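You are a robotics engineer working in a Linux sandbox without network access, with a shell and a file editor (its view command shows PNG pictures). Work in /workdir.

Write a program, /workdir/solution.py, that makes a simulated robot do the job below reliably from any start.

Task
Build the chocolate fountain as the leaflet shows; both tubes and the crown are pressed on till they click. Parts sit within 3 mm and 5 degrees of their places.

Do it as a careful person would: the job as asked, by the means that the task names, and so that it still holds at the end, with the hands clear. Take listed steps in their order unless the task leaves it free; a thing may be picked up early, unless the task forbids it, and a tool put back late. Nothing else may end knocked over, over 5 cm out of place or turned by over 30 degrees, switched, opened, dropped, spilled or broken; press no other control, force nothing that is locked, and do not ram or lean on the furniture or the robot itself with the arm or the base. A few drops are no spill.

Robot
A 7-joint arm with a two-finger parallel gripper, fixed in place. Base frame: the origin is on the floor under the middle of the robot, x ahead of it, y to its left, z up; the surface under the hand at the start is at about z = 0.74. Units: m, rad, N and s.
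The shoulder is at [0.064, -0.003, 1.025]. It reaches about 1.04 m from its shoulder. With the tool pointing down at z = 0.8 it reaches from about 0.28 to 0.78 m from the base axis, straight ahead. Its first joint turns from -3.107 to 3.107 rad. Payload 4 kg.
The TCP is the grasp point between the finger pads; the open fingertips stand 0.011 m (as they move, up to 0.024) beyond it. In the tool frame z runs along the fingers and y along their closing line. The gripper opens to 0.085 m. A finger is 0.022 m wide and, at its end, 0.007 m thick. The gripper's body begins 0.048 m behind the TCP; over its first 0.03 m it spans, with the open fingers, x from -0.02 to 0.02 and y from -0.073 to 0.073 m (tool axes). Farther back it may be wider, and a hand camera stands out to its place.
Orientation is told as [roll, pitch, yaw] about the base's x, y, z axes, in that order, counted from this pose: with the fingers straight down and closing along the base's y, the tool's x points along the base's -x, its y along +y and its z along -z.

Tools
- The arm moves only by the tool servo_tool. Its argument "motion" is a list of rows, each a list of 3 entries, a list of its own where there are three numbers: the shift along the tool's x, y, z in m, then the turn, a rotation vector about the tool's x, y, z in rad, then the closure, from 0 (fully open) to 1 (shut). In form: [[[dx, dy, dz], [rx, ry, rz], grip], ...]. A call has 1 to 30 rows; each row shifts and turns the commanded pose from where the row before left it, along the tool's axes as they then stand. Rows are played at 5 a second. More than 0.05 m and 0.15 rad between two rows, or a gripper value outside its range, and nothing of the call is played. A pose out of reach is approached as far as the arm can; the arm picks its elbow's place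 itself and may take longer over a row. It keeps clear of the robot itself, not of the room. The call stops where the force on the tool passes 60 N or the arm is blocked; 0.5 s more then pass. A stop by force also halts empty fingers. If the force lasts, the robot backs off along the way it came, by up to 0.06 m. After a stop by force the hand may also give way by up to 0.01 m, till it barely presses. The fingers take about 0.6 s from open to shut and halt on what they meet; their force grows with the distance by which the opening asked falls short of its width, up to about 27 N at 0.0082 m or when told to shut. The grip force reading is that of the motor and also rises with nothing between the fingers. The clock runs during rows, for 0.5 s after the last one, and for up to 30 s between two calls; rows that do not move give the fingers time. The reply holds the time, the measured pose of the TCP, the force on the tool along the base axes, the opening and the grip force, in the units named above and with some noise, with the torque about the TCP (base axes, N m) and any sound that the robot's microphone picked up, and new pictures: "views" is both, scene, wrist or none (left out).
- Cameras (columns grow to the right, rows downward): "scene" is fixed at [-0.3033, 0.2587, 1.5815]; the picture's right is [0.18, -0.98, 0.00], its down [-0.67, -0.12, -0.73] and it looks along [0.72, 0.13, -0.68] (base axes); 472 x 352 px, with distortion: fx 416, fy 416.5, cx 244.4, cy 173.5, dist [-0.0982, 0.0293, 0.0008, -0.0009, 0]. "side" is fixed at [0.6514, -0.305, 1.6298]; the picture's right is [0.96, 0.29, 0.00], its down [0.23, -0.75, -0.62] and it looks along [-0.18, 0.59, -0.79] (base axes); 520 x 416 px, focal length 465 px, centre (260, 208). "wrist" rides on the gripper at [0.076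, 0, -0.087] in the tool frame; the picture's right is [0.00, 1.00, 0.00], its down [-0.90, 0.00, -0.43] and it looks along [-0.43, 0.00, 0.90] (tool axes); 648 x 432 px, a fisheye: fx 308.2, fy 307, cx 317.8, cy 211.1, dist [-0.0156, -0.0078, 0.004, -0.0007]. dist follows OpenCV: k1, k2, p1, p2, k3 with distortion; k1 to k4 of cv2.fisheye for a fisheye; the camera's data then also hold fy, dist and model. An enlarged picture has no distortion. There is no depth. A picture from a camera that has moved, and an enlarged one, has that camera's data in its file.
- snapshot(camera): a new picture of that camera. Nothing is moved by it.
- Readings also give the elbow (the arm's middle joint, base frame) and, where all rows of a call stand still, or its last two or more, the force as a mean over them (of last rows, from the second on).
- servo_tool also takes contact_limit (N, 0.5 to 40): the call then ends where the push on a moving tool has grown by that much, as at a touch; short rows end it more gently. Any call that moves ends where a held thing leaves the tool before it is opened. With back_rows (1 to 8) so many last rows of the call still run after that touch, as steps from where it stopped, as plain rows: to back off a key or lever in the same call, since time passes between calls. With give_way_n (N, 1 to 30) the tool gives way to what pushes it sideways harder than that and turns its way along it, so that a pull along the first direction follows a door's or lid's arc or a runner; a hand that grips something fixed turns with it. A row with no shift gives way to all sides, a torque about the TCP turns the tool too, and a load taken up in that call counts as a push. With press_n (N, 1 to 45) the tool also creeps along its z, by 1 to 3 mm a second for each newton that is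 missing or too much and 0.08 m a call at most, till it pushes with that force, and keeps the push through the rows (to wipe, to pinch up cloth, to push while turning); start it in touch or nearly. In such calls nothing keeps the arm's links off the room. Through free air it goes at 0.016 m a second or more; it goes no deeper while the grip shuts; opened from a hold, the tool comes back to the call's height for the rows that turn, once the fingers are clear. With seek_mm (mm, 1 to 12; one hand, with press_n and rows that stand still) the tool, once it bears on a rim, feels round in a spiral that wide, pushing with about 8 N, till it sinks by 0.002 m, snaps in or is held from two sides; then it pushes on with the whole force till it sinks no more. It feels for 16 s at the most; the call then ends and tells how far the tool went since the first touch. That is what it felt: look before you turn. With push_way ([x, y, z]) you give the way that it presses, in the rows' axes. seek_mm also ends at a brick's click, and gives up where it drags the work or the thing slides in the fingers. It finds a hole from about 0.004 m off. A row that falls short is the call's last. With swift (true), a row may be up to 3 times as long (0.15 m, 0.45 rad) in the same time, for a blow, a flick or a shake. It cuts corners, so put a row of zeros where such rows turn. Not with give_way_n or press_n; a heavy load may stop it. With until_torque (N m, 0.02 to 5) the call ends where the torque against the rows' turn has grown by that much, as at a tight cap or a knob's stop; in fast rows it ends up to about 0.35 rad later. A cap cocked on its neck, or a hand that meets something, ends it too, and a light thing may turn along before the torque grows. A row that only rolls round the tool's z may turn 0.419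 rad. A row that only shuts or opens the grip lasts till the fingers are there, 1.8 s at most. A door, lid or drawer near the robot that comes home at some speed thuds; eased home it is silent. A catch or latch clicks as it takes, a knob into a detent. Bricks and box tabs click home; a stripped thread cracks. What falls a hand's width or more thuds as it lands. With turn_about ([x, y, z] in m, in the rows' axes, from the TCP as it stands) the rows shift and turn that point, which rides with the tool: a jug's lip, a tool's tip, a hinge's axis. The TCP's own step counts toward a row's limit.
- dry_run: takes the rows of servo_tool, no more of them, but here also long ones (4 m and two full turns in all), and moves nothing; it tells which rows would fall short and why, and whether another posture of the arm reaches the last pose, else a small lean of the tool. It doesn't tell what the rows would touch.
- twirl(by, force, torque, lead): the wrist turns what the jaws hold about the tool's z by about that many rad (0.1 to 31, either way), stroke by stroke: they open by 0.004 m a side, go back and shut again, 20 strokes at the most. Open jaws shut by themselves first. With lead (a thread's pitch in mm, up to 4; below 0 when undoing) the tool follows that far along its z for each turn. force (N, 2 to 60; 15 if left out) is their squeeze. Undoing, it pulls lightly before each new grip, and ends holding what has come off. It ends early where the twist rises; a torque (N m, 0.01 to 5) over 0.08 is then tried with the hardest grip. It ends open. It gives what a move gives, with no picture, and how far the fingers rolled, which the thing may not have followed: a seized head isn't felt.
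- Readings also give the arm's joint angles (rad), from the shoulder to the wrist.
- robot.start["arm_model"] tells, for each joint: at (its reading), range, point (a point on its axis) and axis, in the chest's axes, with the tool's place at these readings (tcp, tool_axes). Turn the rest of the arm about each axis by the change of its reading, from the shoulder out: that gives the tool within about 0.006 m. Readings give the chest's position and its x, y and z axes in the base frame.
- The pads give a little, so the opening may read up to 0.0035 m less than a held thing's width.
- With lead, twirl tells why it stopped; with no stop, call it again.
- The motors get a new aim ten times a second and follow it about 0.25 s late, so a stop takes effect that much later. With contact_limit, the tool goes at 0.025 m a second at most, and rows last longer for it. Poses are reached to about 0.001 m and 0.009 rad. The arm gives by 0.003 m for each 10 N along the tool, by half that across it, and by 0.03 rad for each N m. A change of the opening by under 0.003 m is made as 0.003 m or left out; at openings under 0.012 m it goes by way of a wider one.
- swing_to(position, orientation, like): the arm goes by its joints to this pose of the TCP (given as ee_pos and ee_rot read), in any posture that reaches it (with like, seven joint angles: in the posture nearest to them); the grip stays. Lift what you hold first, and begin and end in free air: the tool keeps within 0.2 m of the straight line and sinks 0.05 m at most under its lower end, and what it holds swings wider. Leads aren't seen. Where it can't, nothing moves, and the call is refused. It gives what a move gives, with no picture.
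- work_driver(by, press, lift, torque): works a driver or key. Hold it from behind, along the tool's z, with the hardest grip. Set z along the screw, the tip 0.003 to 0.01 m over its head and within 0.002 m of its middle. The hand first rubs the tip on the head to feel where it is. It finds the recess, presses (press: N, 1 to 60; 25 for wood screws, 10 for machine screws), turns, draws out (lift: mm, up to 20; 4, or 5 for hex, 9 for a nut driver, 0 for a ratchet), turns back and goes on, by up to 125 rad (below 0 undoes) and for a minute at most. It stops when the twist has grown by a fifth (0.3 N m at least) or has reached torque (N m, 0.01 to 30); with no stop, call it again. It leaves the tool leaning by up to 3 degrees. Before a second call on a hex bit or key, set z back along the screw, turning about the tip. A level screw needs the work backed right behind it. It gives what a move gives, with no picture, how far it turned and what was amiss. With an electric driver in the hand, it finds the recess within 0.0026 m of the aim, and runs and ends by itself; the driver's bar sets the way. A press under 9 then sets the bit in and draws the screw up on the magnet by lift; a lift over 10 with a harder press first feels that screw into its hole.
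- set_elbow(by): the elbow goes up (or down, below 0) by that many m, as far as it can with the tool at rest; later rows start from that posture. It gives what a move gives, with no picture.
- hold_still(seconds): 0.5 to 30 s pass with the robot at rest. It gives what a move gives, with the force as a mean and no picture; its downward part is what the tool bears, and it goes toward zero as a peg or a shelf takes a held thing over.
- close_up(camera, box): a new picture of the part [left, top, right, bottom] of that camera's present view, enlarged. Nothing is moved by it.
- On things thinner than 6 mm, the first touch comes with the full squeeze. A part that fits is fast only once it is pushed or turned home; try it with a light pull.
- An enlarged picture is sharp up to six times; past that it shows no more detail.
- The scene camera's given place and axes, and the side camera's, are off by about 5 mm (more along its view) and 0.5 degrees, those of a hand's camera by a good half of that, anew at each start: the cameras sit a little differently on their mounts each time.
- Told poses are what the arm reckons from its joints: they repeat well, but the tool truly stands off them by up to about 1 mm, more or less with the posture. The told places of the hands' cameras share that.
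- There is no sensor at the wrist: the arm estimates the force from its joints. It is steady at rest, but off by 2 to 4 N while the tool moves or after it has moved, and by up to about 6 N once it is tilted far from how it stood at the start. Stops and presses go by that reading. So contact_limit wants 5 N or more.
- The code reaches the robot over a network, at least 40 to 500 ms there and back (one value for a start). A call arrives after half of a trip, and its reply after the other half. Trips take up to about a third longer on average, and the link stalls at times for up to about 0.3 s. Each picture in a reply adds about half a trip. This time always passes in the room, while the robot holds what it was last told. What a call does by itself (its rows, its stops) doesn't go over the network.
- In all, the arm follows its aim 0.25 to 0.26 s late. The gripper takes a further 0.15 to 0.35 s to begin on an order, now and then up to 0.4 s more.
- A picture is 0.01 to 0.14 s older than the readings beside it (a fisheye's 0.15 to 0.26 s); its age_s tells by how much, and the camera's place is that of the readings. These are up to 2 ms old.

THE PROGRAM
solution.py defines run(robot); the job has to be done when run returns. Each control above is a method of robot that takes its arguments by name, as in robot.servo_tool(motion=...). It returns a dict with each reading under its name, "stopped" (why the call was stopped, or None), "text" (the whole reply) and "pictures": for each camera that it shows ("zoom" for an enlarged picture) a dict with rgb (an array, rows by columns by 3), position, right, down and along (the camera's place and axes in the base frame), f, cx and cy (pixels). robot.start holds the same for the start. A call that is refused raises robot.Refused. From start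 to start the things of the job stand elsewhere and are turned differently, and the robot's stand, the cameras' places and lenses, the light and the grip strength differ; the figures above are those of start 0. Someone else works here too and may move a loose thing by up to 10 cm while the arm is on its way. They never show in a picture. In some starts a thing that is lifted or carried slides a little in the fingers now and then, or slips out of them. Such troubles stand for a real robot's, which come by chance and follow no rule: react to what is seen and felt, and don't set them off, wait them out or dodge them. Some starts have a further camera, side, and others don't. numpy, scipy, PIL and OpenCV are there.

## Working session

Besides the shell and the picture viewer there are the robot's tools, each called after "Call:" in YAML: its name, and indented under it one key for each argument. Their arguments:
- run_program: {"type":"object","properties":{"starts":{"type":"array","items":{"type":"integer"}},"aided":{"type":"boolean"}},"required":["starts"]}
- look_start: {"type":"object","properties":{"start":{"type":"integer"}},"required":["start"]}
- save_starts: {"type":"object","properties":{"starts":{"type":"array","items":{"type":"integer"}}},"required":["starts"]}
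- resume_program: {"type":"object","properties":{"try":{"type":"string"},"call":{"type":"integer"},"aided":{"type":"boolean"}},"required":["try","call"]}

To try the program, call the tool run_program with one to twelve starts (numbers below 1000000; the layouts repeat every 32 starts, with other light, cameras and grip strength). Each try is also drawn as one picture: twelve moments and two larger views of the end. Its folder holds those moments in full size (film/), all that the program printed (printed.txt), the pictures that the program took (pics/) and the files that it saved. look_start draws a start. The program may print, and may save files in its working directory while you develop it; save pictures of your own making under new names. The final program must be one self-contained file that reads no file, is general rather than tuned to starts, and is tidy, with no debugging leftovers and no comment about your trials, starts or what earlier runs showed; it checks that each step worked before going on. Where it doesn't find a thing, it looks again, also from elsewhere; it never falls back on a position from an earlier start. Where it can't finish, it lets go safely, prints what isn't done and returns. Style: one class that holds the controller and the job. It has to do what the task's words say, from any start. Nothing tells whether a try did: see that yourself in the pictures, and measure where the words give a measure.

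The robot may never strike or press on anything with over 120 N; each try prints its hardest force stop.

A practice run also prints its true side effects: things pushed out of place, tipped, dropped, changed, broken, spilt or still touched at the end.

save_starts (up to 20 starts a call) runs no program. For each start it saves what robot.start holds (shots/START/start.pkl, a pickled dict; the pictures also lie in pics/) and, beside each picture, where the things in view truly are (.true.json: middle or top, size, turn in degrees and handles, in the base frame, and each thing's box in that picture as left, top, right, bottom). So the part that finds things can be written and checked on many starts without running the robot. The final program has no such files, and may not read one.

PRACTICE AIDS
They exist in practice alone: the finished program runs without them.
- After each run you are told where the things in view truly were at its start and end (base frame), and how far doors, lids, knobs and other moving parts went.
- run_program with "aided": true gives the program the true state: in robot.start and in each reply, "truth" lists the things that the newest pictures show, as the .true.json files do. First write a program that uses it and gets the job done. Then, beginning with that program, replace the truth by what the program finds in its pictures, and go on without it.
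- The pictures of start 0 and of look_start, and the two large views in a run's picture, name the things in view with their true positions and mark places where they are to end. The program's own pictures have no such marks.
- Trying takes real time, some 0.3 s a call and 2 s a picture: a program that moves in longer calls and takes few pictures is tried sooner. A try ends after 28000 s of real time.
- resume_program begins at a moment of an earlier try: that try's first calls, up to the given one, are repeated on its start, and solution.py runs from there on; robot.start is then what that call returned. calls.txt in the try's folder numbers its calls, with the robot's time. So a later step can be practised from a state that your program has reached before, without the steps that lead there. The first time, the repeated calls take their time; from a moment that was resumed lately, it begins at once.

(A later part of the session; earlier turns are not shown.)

```bash
cd /workdir && ls && ls dev && wc -l dev/p*.py && cat dev/make.py && cat dev/p1_geom.py dev/p2_parts.py
```

```text
dev
pics
runs
shots
solution.py
start0
ag.py
base.py
bundle.py
d1.py
d2.py
d3.py
d4.py
d5.py
d6.py
d7.py
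d8.py
drop.py
dv.py
e1.py
e2.py
e3.py
e4.py
e5.py
e6.py
exp.py
exp2.py
geo.py
lf.pkl
lf.py
lf2.py
lg.sh
m3.py
m4.py
m5.py
m6.py
m_scene0.png
m_scene1.png
m_side0.png
m_side1.png
make.py
meas.pkl
meas.py
meas2.py
mont.py
o_017.png
o_018.png
o_023.png
o_024.png
o_029.png
o_035.png
o_040.png
o_041.png
o_046.png
o_047.png
o_052.png
o_057.png
o_062.png
o_067.png
o_072.png
o_077.png
o_082.png
o_088.png
o_093.png
o_098.png
off.py
p1_geom.py
p1_v3.py
p1_v4.py
p2_parts.py
p2_v3.py
p2_v4.py
p3_v3.py
p3_v4.py
p3_vision.py
p4_job.py
p4_old.py
p4_v2.py
p4_v3.py
p4_v4.py
pl1.py
pl2.py
pl3.py
pl4.py
pl5.py
pl6.py
pl_a.txt
pl_b.txt
rm.py
rm2.py
rm3.py
rm4.py
rm5.py
sf.py
sf2.py
sf3.py
sol.py
sum.sh
summ.py
summ.txt
summ2.py
t.png
t1.png
t2.png
tail.py
tk.py
x1.py
zl.py
   226 dev/p1_geom.py
   196 dev/p1_v3.py
   214 dev/p1_v4.py
    46 dev/p2_parts.py
    46 dev/p2_v3.py
    46 dev/p2_v4.py
   205 dev/p3_v3.py
   247 dev/p3_v4.py
   262 dev/p3_vision.py
   996 dev/p4_job.py
   653 dev/p4_old.py
   822 dev/p4_v2.py
   898 dev/p4_v3.py
   909 dev/p4_v4.py
    33 dev/pl1.py
    15 dev/pl2.py
    13 dev/pl3.py
    15 dev/pl4.py
    10 dev/pl5.py
     9 dev/pl6.py
  5861 total
import sys
s=''.join(open('/workdir/dev/'+f).read() for f in('p1_geom.py','p2_parts.py','p3_vision.py','p4_job.py'))
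open('/workdir/dev/sol.py','w').write(s)
if len(sys.argv)>1:
    for f in sys.argv[1:]:
        if f!='final': s+='\n'+open('/workdir/dev/'+f).read()
    open('/workdir/solution.py','w').write(s)
"""Builds the chocolate fountain, finding every part with the hand camera."""
from types import SimpleNamespace

import cv2
import numpy as np
from numpy.lib.stride_tricks import sliding_window_view
from scipy.ndimage import maximum_filter, maximum_filter1d, uniform_filter1d
from scipy.spatial.transform import Rotation

MM = 0.001
DEG = np.pi / 180
TABLE = 0.74
X, Y, Z = np.eye(3)


# ---------------------------------------------------------------- poses (4 x 4, may be stacked)

def shift(vector):
    vector = np.asarray(vector, float)
    pose = np.tile(np.eye(4), vector.shape[:-1] + (1, 1))
    pose[..., :3, 3] = vector
    return pose


def turn(axis, angle=1.0):
    vector = np.asarray(angle, float)[..., None] * axis
    pose = shift(0 * vector)
    pose[..., :3, :3] = Rotation.from_rotvec(vector.reshape(-1, 3)).as_matrix().reshape(vector.shape + (3,))
    return pose


def carry(pose, points):
    return points @ np.swapaxes(pose[..., :3, :3], -1, -2) + pose[..., None, :3, 3]


def rotvec(pose):
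    return Rotation.from_matrix(pose[:3, :3]).as_rotvec()


def twisted(pose, twist, pivot):
    """The pose turned by twist[3:] about the pivot and shifted by twist[:3]."""
    return shift(pivot + twist[:3]) @ turn(twist[3:]) @ shift(-pivot) @ pose


def norm(vectors):
    return np.linalg.norm(vectors, axis=-1)


inv = np.linalg.inv


# ---------------------------------------------------------------- shapes

def circle(radius, height, count):
    angle = np.arange(count) * 2 * np.pi / count
    return np.column_stack([radius * np.cos(angle), radius * np.sin(angle), np.full(count, height)])


def strand(points):
    """Edge samples (middles and directions) of a line through the points."""
    points = np.asarray(points, float)
    step = np.diff(points, axis=0)
    return np.hstack([points[:-1] + step / 2, step / norm(step)[:, None]])


def square(side, height, count):
    corners = circle(side / np.sqrt(2), height, 8)[[1, 3, 5, 7, 1]]
    return np.vstack([strand(np.linspace(a, b, count + 1)) for a, b in zip(corners, corners[1:])])


def helix(radius, start, end, pitch, shaft=4.5, taper=9):
    height = np.linspace(start, end, round(30 * (end - start) / pitch))
    angle = 2 * np.pi * (height - start) / pitch
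    radius = np.interp(height, [start, start + taper, end - taper, end], [shaft, radius, radius, shaft])
    return strand(np.column_stack([radius * np.cos(angle), radius * np.sin(angle), height]))


def turned_cloud(profile):
    """Points all over the surface of a turned profile."""
    profile = np.array(profile, float)
    return np.vstack([circle(radius, height, 3 + int(radius / 1.4))
                      for a, b in zip(profile, np.roll(profile, -1, axis=0))
                      for radius, height in np.linspace(a, b, 1 + int(norm(b - a) / 9), endpoint=False)])


def sheet(corner, side, other_side, spacing):
    """Points all over a parallelogram."""
    along, across = (np.linspace(0 * X, way, 2 + int(norm(way) / spacing)) for way in np.array([side, other_side]))
    return (corner + along[:, None] + across).reshape(-1, 3)


def shape(name, profile=(), wires=(), cloud=None, flight=None, **facts):
    """A thing, from its turned (radius, height) profile, counter-clockwise, and its other edges, all in mm."""
    wires = [helix(*flight)] if flight else wires
    cloud = (turned_cloud(profile) if cloud is None else cloud) * MM
    profile = np.reshape(profile, (-1, 2)) * MM
    step = np.roll(profile, -1, axis=0) - profile
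    normal = np.column_stack([step[:, 1], -step[:, 0]]) / norm(step)[:, None]
    edges = [wire * [MM, MM, MM, 1, 1, 1] for wire in wires]
    lifts = [np.zeros((len(wire), 3)) for wire in wires]
    for (radius, height), after, before in zip(profile, normal, np.roll(normal, 1, axis=0)):
        if radius > 0 and after @ before < np.cos(20 * DEG):
            count = int(300 * np.sqrt(radius))
            edges.append(np.hstack([circle(radius, height, count), np.cross(Z, circle(1, 0, count))]))
            lifts.append(circle(*(after + before), count))
    return SimpleNamespace(name=name, profile=profile, step=step, normal=normal, edges=np.vstack(edges),
                           lifts=np.vstack(lifts), cloud=cloud, radius=norm(cloud[:, :2]).max(),
                           height=cloud[:, 2].max(), flight=flight, **facts)


def middle(part, pose):
    return pose[:3, 3] + pose[:3, 2] * part.height / 2


def clearance(part, pose):
    """How high the part's lowest point is over the table."""
    return carry(pose, part.cloud)[:, 2].min() - TABLE


def on_table(part, pose):
    return shift(-clearance(part, pose) * Z) @ pose


def resting(part, place, tilt=0.0, yaw=0.0):
    """The pose of a part that lies on the table with its middle over the place."""
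    return on_table(part, shift([*place[:2], 0]) @ turn(Z, yaw) @ turn(Y, tilt) @ shift(-part.height / 2 * Z))


def shortest_move(part, before, after):
    """The motion that takes a round part from one pose to the other without spinning it."""
    angle = np.arccos(np.clip(before[:3, 2] @ after[:3, 2], -1, 1))
    tip = turn(np.cross(before[:3, 2], after[:3, 2]) / np.sinc(angle / np.pi))
    return shift(middle(part, after)) @ tip @ shift(-middle(part, before))


def nearest_rest(part, pose):
    """The pose most like this one in which the part stays on the bare table."""
    tilt = min(np.array(part.rests) * DEG, key=lambda rest: abs(rest - np.arccos(np.clip(pose[2, 2], -1, 1))))
    rest = resting(part, middle(part, pose), tilt, np.arctan2(pose[1, 2], pose[0, 2]))
    return shortest_move(part, pose, rest) @ pose


def is_resting(part, pose):
    return norm((nearest_rest(part, pose) - pose)[:3, 2]) < 2 * DEG and abs(clearance(part, pose)) < 0.006


def twins(part, pose):
    """The pose, then those in which a part with a flight looks much the same: screwed on, or end for end."""
    if not part.flight:
        return [pose]
    _, start, end, pitch = np.array(part.flight) * MM
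    waist = shift((start + end) / 2 * Z) @ turn(Z, np.pi * (end - start) / pitch)
    return [pose @ flip @ shift(quarters * pitch / 4 * Z) @ turn(Z, quarters * 90 * DEG)
            for flip in (np.eye(4), waist @ turn(X, np.pi) @ inv(waist)) for quarters in (0, -1, 1, -2, 2)]


def outline(part, pose, eye):
    """Points and directions of the edges that the part shows to the eye, its own cover aside."""
    eye = carry(inv(pose), eye[None])[0]
    edges, lifts = [part.edges], [part.lifts]
    for start, step, (out, up) in zip(part.profile, part.step, part.normal):
        graze = (start[0] - up * (eye[2] - start[1]) / max(out, 1e-6)) / max(np.hypot(*eye[:2]), 1e-6)
        count = int(norm(step) / 0.003)
        if out > 0.05 and abs(graze) < 1 and count:
            for angle in np.arctan2(eye[1], eye[0]) + np.arccos(graze) * np.array([-1, 1]):
                plane = np.array([[np.cos(angle), np.sin(angle), 0], Z])
                edges.append(strand(np.linspace(start, start + step, count + 1) @ plane))
                lifts.append(np.tile([out, up] @ plane, (count, 1)))
    edges, lifts = np.vstack(edges), np.vstack(lifts)
    edges = edges[~covered(part, edges[:, :3] + 1e-4 * lifts, eye)]
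    return carry(pose, edges[:, :3]), edges[:, 3:] @ pose[:3, :3].T


def covered(part, points, eye):
    """Which points (in the part's frame) the part hides from the eye."""
    ray = eye - points
    out, up = part.normal.T
    radius = (part.normal * part.profile).sum(axis=1) - up * points[:, 2:]
    growth = -up * ray[:, 2:]
    a = out ** 2 * (ray[:, :2] ** 2).sum(axis=1)[:, None] - growth ** 2
    b = out ** 2 * (points * ray)[:, :2].sum(axis=1)[:, None] - radius * growth
    c = out ** 2 * (points[:, :2] ** 2).sum(axis=1)[:, None] - radius ** 2
    root = np.sqrt(np.maximum(b * b - a * c, 0))
    hidden = np.zeros(len(points), bool)
    for sign in (-1, 1):
        t = (sign * root - b) / np.where(np.abs(a) < 1e-15, 1e-15, a)
        hit = points[:, None] + t[..., None] * ray[:, None]
        offset = np.stack([norm(hit[..., :2]), hit[..., 2]], axis=-1) - part.profile
        along = (offset * part.step).sum(axis=-1) / norm(part.step) ** 2
        on_face = (np.abs((offset * part.normal).sum(axis=-1)) < 1e-6) & (along >= 0) & (along <= 1)
        hidden |= (on_face & (t > 0) & (t < 1)).any(axis=1)
    if part.flight:
        radius, start, end, pitch = np.array(part.flight) * MM
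        path = points[:, None] + np.arange(0.001, 0.045, 0.002)[:, None] * (ray / norm(ray)[:, None])[:, None]
        turns = (path[..., 2] - start) / pitch - np.unwrap(np.arctan2(path[..., 1], path[..., 0])) / (2 * np.pi)
        inside = (norm(path[..., :2]) < radius) & (path[..., 2] > start) & (path[..., 2] < end)
        hidden |= ((np.diff(np.floor(turns)) != 0) & inside[:, 1:]).any(axis=1)
    return hidden


def fingertip(gap):
    """How far the fingertips stand beyond the TCP."""
    return 0.024 - 0.013 * (gap / 0.085) ** 3.3


def hand_boxes(gap):
    """The hand as boxes (low and high corner) in the tool frame: three for each finger, then the body."""
    half, tip = gap / 2 / MM, fingertip(gap) / MM
    finger = np.array([[[-11, half, tip - 22], [11, half + 8, tip]],
                       [[-14, half, tip - 46], [14, half + 22, tip - 22]],
                       [[-20, min(half, 10 + half / 6), -48], [20, half + 40, tip - 46]]])
    body = [[[-20, -73, -100], [20, 73, -46]], [[-42, -42, -350], [42, 42, -78]],
            [[-58, -17, -128], [-36, 17, -87]], [[40, -15, -135], [100, 15, -85]],
            [[20, -46, -175], [83, 46, -135]]]
    return np.vstack([finger, np.sort(finger * [1, -1, 1], axis=1), body]) * MM


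def box_corners(boxes):
    return np.stack([boxes[:, pick, [0, 1, 2]] for pick in np.ndindex(2, 2, 2)], axis=1)


def behind(boxes, points, eye):
    """Which points the boxes hide from the eye."""
    t = (boxes[:, None] - eye) / (points - eye + 1e-12)[None, :, None]
    enter, leave = t.min(axis=2).max(axis=-1), t.max(axis=2).min(axis=-1)
    return ((enter < leave) & (enter < 1) & (leave > 0)).any(axis=0)


# ---------------------------------------------------------------- the parts
# tint: the mix of log colours in which it stands out; ring: radius and height of its clearest circle;
# rests: the tilts at which it stays on the table; band: low end, high end and width of where it is gripped;
# seat: the height of its foot above the table in the finished fountain;
# gates: the heights over the seat at which a close fit begins on its way down.

def tier(name, radius, height, collar, seat, gate):
    dome = [(collar + (radius - collar) * t, (height - 12) * (1 - t * t)) for t in np.linspace(1, 0, 7)]
    profile = [(radius - 2, 0), *dome, (collar, height), (collar - 3.05, height), (collar - 3.05, height - 14)]
    return shape(name, profile, tint=None, ring=(collar - 1.5, height), rests=(0,),
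                 band=(height - 10.5, height, 2 * collar), seat=seat, gates=(gate,), clicks=False)


RED, WOOD, CREAM = (1, -1, 0), (0.5, 0.5, -1), (0.6, 0.6, -0.7)
BASE_TOP = 62 * MM
BASE = shape('base', [(0, 0), (72, 0), (69, 55.7), (62, 62), (10, 62), (10, 80), (8, 82), (0, 82)],
             cloud=turned_cloud([(0, 0), (75, 0), (69, 62), (10, 62), (10, 82), (5, 82), (5, 98), (0, 98)]),
             tint=RED, rests=(0,), seat=0)
PIN = shape('pin', [(0, 80), (10, 80), (8, 82), (0, 82)], wires=[square(7, 95, 8), square(4, 98, 6)])
STAND = shape('auger stand', wires=[square(70, 24, 16)], tint=WOOD, rests=(0,),
              cloud=np.vstack([sheet((-35, -35, height), 70 * X, 70 * Y, 9) for height in (0, 12, 24)]))
LEAFLET = shape('leaflet', wires=[strand(np.linspace((-96.5, -210, 0), (-96.5, 210, 0), 40))]
                + [strand(np.linspace((-96.5, y, 0), (0, y, 265), 25)) for y in (-210, 210)],
                cloud=np.vstack([sheet((x, -210, 0), 420 * Y, (-x, 0, 265), 15) for x in (-96.5, 96.5)]))
PEDESTAL = turned_cloud([(110, -250), (110, -110), (60, -110), (60, 70), (0, 70)])[::4] * MM
BASIN = shape('basin', [(10.5, 0), (62, 0), (86, 26), (86, 28), (82, 28), (60.3, 4), (13.5, 4), (13.5, 18.6),
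                        (12.3, 20), (10.5, 20)],
              tint=None, ring=(84, 28), rests=(0,), band=(6.5, 18.6, 27), seat=62, gates=(20,), clicks=False)
AUGER = shape('auger', [(0, 0), (8.5, 0), (8.5, 18), (4.5, 22), (4.5, 131), (3, 133), (0, 133)],
              flight=(12.7, 21.5, 122.5, 21),
              cloud=turned_cloud([(0, 0), (8.5, 0), (12.5, 20), (12.5, 118), (4.5, 118), (4.5, 133), (0, 133)]),
              tint=CREAM, rests=(90, 0), band=(122, 131, 9), seat=82, gates=(16,), clicks=False)
LONG_TUBE = shape('long tube', [(14, 0), (16.5, 0), (16.5, 52), (20.5, 52), (20.5, 56), (16.5, 56), (16.5, 96.5),
                                (15.3, 98), (14, 98)],
                  tint=RED, rests=(85.6, 0, 180), band=(58, 96, 33), seat=66, gates=(133, 16), clicks=True)
STEPPED_TUBE = shape('stepped tube', [(17, 0), (24, 0), (24, 4), (20, 4), (20, 35), (19, 36), (16.5, 36), (16.5, 68.5),
                                      (15.3, 70), (14, 70), (14, 12), (17, 12)],
                     tint=RED, rests=(96.6, 0, 180), band=(6, 35, 40), seat=152, gates=(35, 12), clicks=True)
CROWN = shape('crown', [(17, 0), (20, 0), (20, 12), (26, 22), (26, 24), (24, 24), (14, 14), (14, 10), (17, 10)],
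              tint=None, ring=(25, 24), rests=(0, 74.7), band=(13, 24, 52), seat=212, gates=(10,), clicks=True)
LARGE_TIER = tier('large tier', 62, 34, 20, 102, 42)
MEDIUM_TIER = tier('medium tier', 50, 31, 23.6, 139, 32)
SMALL_TIER = tier('small tier', 38, 28, 20, 174, 34)
STEPS = [BASIN, AUGER, LONG_TUBE, LARGE_TIER, STEPPED_TUBE, MEDIUM_TIER, SMALL_TIER, CROWN]
```

```bash
cd /workdir && cat dev/p3_vision.py
```

```text
# ---------------------------------------------------------------- pictures

def camera_pose(picture):
    pose = shift(picture['position'])
    pose[:3, :3] = Rotation.from_matrix(np.column_stack([picture[k] for k in ('right', 'down', 'along')])).as_matrix()
    return pose


def make_view(picture, mount):
    """A picture with its lens, its corrected pose and its colour gradients."""
    fisheye = picture.get('model') == 'fisheye'
    rgb = cv2.GaussianBlur(np.asarray(picture['rgb'], np.float32), (0, 0), 0.7 if fisheye else 1.2)
    down, right = np.gradient(rgb, axis=(0, 1))
    tensor = np.dstack([(a * b).sum(axis=2) for a, b in ((right, right), (right, down), (down, down))])
    grain = max(np.sqrt(np.median(tensor[..., 0] + tensor[..., 2])), 0.4)
    return SimpleNamespace(pose=camera_pose(picture) @ mount, rgb=rgb, tensor=tensor / np.float32(grain ** 2),
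                           focal=np.array([picture['f'], picture.get('fy') or picture['f']]),
                           centre=np.array([picture['cx'], picture['cy']]), size=np.array(rgb.shape[1::-1]),
                           lens=picture['dist'] if fisheye else None)


def project(view, points):
    ray = (points - view.pose[:3, 3]) @ view.pose[:3, :3]
    if view.lens is None:
        return ray[..., :2] / np.maximum(ray[..., 2:], 1e-3) * view.focal + view.centre
    off = norm(ray[..., :2]) + 1e-12
    angle = np.arctan2(off, ray[..., 2])
    angle = angle * np.polyval([*view.lens[::-1], 1], np.minimum(angle, 1.2) ** 2)
    return ray[..., :2] * (angle / off)[..., None] * view.focal + view.centre


def in_frame(view, pixels):
    inside = ((pixels > 2) & (pixels < view.size - 3)).all(axis=-1)
    return inside if view.lens is None else inside & (norm((pixels - view.centre) / view.focal) < 1.0)


def sample(image, pixels):
    return cv2.remap(image, pixels.astype(np.float32), None, cv2.INTER_LINEAR)


def silhouette(view, points):
    return cv2.convexHull(np.int32(np.rint(project(view, points))))


def open_area(view, clouds):
    """A mask of the picture that is 1 where none of the convex clouds is in the way."""
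    pixels = np.dstack(np.meshgrid(*map(np.arange, view.size)))
    area = np.float32(in_frame(view, pixels))
    for cloud in clouds:
        cv2.fillConvexPoly(area, silhouette(view, cloud), 0)
    return cv2.erode(area, np.ones((9, 9)))


def blot_out(view, points, directions):
    """Takes edges that are accounted for out of the view's open area."""
    strokes = project(view, points[:, None] + np.array([[-0.004], [0.004]]) * directions[:, None])
    cv2.polylines(view.open, list(np.int32(np.rint(strokes))), False, 0, 4)


def find_edges(view, points, directions, reach):
    """Looks across each model edge; gives the normals, the strength of the edges met and their offsets."""
    pixels = project(view, points)
    along = project(view, points + 1e-4 * directions) - pixels
    u, v = (along / (norm(along)[:, None] + 1e-12)).T
    normals = np.column_stack([-v, u])
    offsets = np.arange(-reach, reach + 1.0)
    xx, xy, yy = sample(view.tensor, pixels[:, None] + offsets[:, None] * normals[:, None]).transpose(2, 1, 0)
    across = np.maximum(xx * v * v - 2 * xy * u * v + yy * u * u, 0)
    strength = np.maximum(np.sqrt(across) - 2 * np.sqrt(np.maximum(xx + yy - across, 0)) - 0.5, 0).T
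    across = np.sqrt(across).T
    left, right = np.roll(across, 1, axis=1), np.roll(across, -1, axis=1)
    peak = (across > left) & (across >= right)
    peak[:, [0, -1]] = False
    offsets = offsets + peak * (right - left) / (2 * np.maximum(2 * across - left - right, 1e-6))
    return normals, peak * strength / (strength + 1.5), offsets


def slopes(view, points, normals, pivot, freedom):
    """How far each edge moves across itself in the picture for each of the allowed twists."""
    moves = freedom[:, None, :3] + np.cross(freedom[:, None, 3:], points - pivot)
    return ((project(view, points + 1e-3 * moves) - project(view, points)) * normals).sum(axis=-1).T * 1e3


def match(view, shown, pose, pivot, freedom):
    """Moves a model till its edges lie on the picture's.

    shown(pose) gives the model's visible edges. The rows of freedom are the twists about the pivot by which
    the pose may be off. Gives the pose, the share of the edges that were met, how many showed and from where.
    """
    random = np.random.default_rng(0)
    state = np.zeros(len(freedom))
    prior = np.eye(len(freedom))
    width, rounds = np.inf, 0
    while rounds < 4:
        points, directions = shown(twisted(pose, state @ freedom, pivot))
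        if len(points) < 16:
            return SimpleNamespace(pose=pose, score=0.0, count=0, eye=view.pose[:3, 3])
        normals, strength, offsets = find_edges(view, points, directions, 4)
        slope = slopes(view, points, normals, pivot, freedom)
        width = min(width / 2.2, np.sqrt((slope ** 2).sum(axis=1).mean()))
        if width > 1:
            reach, blur = int(2.5 * width) + 3, int(width / 5) * 2 + 3
            strength = find_edges(view, points, directions, reach)[1]
            strength = uniform_filter1d(maximum_filter1d(strength, blur), blur)
            spread = inv(slope.T @ slope / (len(points) * width ** 2) + prior)
            steps = random.multivariate_normal(0 * state, spread, 300 * len(state))
            steps[0] = 0
            column = np.clip(np.rint(steps @ slope.T) + reach, 0, 2 * reach).astype(int)
            worth = strength[np.arange(len(points)), column].mean(axis=1) - 0.002 * norm(state + steps) ** 2
            state = state + steps[worth.argmax()]
            continue
        rounds += 1
        pull = strength * np.exp(-(offsets / (3.0 - 0.4 * rounds)) ** 2)
        pick = np.arange(len(points)), pull.argmax(axis=1)
        weight = pull[pick] * 40 / len(points)
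        spread = inv(slope.T @ (slope * weight[:, None]) + prior)
        state = state + spread @ (slope.T @ (weight * offsets[pick]) - state)
    return SimpleNamespace(pose=twisted(pose, state @ freedom, pivot), score=pull[pick].mean(), count=len(points),
                           eye=view.pose[:3, 3])


def merit(fit):
    """A fit's score, lessened where few of its edges showed."""
    return fit.score * min(fit.count / 100, 1)


def freedom(x=0.0, y=0.0, z=0.0, roll=0.0, pitch=0.0, yaw=0.0, frame=np.eye(4)):
    """Twists along and about a frame's axes, in mm and degrees."""
    sizes = np.array([x * MM, y * MM, z * MM, roll * DEG, pitch * DEG, yaw * DEG])
    return (np.diag(sizes) @ np.kron(np.eye(2), frame[:3, :3].T))[sizes > 0]


def solve_mount(cameras, spots, height):
    """The camera's true seat, from one point of known height as seen from several told camera poses.

    Gives the correction to the told pose, the point and the largest miss.
    """
    rows, values = [np.diag([0.1, 0.1, 0.1, 0.04, 0.04, 0.04, 0, 0, 0.5])], [np.r_[np.zeros(8), 0.5 * height]]
    for camera, spot in zip(cameras, spots):
        axes, seen = camera[:3, :3], carry(inv(camera), spot[None])[0]
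        rows.append(np.hstack([axes, axes @ np.cross(np.eye(3), seen).T, -np.eye(3)]))
        values.append(-spot)
    rows, values = np.vstack(rows), np.concatenate(values)
    result = np.linalg.lstsq(rows, values, rcond=None)[0]
    return shift(result[:3]) @ turn(result[3:6]), result[6:], np.abs(rows @ result - values)[9:].max()


def plan_view(view, centre, cell, reach=0.45):
    """The picture laid out on a level square round the centre: the square's points, their colours and which are seen."""
    steps = np.arange(-int(reach / cell), int(reach / cell) + 1) * cell
    points = centre + steps[:, None] * X + steps[:, None, None] * Y
    pixels = project(view, points)
    return points, sample(view.rgb, pixels), sample(view.open, pixels) > 0.5


def under(view, height):
    return np.r_[view.pose[:2, 3], height]


def edge_field(rgb, seen, faint=6):
    """The edges as complex numbers of size up to 1, at twice the angle of their normals."""
    down, right = np.gradient(rgb, axis=(0, 1))
    field = ((right + 1j * down) ** 2).sum(axis=2)
    return field * seen / (np.abs(field) + faint)


def ring_votes(view, part, floor):
    """How well a circle of the part's size fits the picture's edges at each point of the table."""
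    cell = 0.0016
    points, rgb, seen = plan_view(view, under(view, TABLE + floor + part.ring[1] * MM), cell)
    field = edge_field(rgb, seen)
    steps = np.arange(-int(part.ring[0] * MM / cell) - 3, int(part.ring[0] * MM / cell) + 4) * cell
    offset = steps + 1j * steps[:, None]
    kernel = np.exp(-((np.abs(offset) - part.ring[0] * MM) / 0.002) ** 2)
    kernel = kernel / kernel.sum() * np.exp(2j * np.angle(offset))
    votes = sum(cv2.filter2D(np.float32(f), -1, np.float32(k))
                for f, k in ((field.real, kernel.real), (field.imag, kernel.imag)))
    return points, votes


def tint_votes(view, part, tilt):
    """How much a patch of the part's outline stands out in its colour, at each point of the table."""
    cell, size = 0.003, 71
    points, rgb, seen = plan_view(view, under(view, middle(part, resting(part, (0, 0), tilt))[2]), cell)
    tint = np.log(rgb + 8) @ np.float32(part.tint)
    tint = np.clip(tint - np.median(tint[seen]), 0, 0.5) * seen
    votes = []
    for yaw in np.arange(0, 180, 15 if np.sin(tilt) > 0.5 else 180) * DEG:
        corners = np.int32(np.rint(carry(resting(part, (0, 0), tilt, yaw), part.cloud)[:, :2] / cell)) + size // 2
        inside = cv2.fillConvexPoly(np.zeros((size, size), np.float32), cv2.convexHull(corners), 1)
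        around = cv2.dilate(inside, np.ones((7, 7))) - inside
        votes.append(cv2.filter2D(tint, -1, inside / inside.sum() - around / around.sum()))
    return points, np.max(votes, axis=0)


def plain_tilts(part):
    """The tilts at which a part is told from afar: by its colour at any rest, by its circle only upright."""
    return np.array(part.rests if part.tint else [0]) * DEG


def hints(view, part, floor=0.0):
    """Places on the table where the picture hints at the part, the likeliest first."""
    found = []
    for tilt in plain_tilts(part):
        points, votes = ring_votes(view, part, floor) if part.tint is None else tint_votes(view, part, tilt)
        peaks = (votes == maximum_filter(votes, 15)) & (votes > (0.55 if part.tint is None else 0.1))
        found += zip(votes[peaks], points[peaks])
    return [point for _, point in sorted(found, key=lambda entry: -entry[0])]


def attitudes(view, part, spot):
    """The part at the spot in every attitude: each pose, with the points and directions of its outline."""
    eye, size = view.pose[:3, 3], np.hypot(part.radius, part.height / 2)
    sight = eye - spot
    frame = shift(spot) @ turn(Z, np.arctan2(sight[1], sight[0])) @ turn(Y, np.arccos(sight[2] / norm(sight)))
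    for lean in np.linspace(0, np.pi, int(np.pi * size / 0.008)):
        pose = frame @ turn(Y, lean) @ shift(-part.height / 2 * Z)
        points, directions = outline(part, pose, eye)
        pick = np.linspace(0, len(points) - 1, 90).astype(int)
        spins = np.linspace(0, 2 * np.pi, 1 + int(2 * np.pi * size * np.sin(lean) / 0.005), endpoint=False)
        for move in frame @ turn(Z, spins) @ inv(frame):
            yield move @ pose, carry(move, points[pick]), directions[pick] @ move[:3, :3].T


def best_shifts(view, part, spot, reach):
    """For each attitude of the part, the votes and the pose that suit the picture best, level with the spot."""
    cell, bins, eye = 0.001, 12, view.pose[:3, 3]
    points, rgb, seen = plan_view(view, spot, cell, reach + 0.11)
    field, half = edge_field(rgb, seen, faint=60), int(reach / cell)
    answers = [np.float32((field * np.exp(-2j * np.pi * index / bins)).real.clip(0) ** 2) for index in range(bins)]
    answers = [cv2.dilate(answer, np.ones((3, 3))) for answer in answers]
    answers = np.array([cv2.blur(answer, (3, 3)) - 0.7 * cv2.blur(answer, (15, 15)) for answer in answers])
    windows = sliding_window_view(answers, (2 * half + 1,) * 2, axis=(1, 2))[..., ::2, ::2]
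    for pose, edges, directions in attitudes(view, part, spot):
        rays = np.array([edges, edges + 1e-4 * directions]) - eye
        here, ahead = (eye + rays * (spot[2] - eye[2]) / rays[..., 2:] - points[0, 0]) @ [1, 1j, 0] / cell
        index = np.rint(np.angle(1j * (ahead - here)) * bins / np.pi).astype(int) % bins
        row, column = np.clip(np.rint([here.imag, here.real]).astype(int) - half, 0, windows.shape[1] - 1)
        votes = windows[index, row, column].mean(axis=0)
        row, column = np.unravel_index(votes.argmax(), votes.shape)
        yield votes.max(), shift(np.array([2 * column - half, 2 * row - half, 0]) * cell) @ pose


def leaflet_pose(view):
    """The pose at which the leaflet's front is most clearly brighter than what lies around it."""
    foot, ridge = np.array([-0.0965, 0, 0]), 0.265 * Z
    rim = [(foot + y * Y, np.array([0.02, 0, 0.02]), -0.02 * X) for y in np.linspace(-0.18, 0.18, 9)]
    rim += [(foot + (ridge - foot) * t + 0.21 * side, -0.02 * side, 0.02 * side)
            for t in np.linspace(0.1, 0.7, 5) for side in (Y, -Y)]
    probes = np.array([[point + inward, point + outward] for point, inward, outward in rim]).reshape(-1, 3)
    image = np.log(cv2.GaussianBlur(cv2.dilate(view.rgb, np.ones((3, 3))).sum(axis=2), (0, 0), 3) + 20)
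    centre = np.array([np.arctan2(*view.pose[1::-1, 3]), 0.9, 0])
    for span in ([1.2, 0.3, 0.8], [0.1, 0.06, 0.2]):
        trials = centre + np.random.default_rng(0).uniform(-1, 1, (20000, 3)) * span
        poses = turn(Z, trials[:, 0]) @ shift(trials[:, 1:2] * X + TABLE * Z) @ turn(Z, trials[:, 2])
        pixels = project(view, carry(poses, probes))
        light, seen = sample(image, pixels), sample(view.open, pixels)
        votes = (np.clip(light[:, ::2] - light[:, 1::2], -0.4, 0.4) * seen[:, ::2] * seen[:, 1::2]).sum(axis=1)
        centre = trials[votes.argmax()]
    return poses[votes.argmax()]
```

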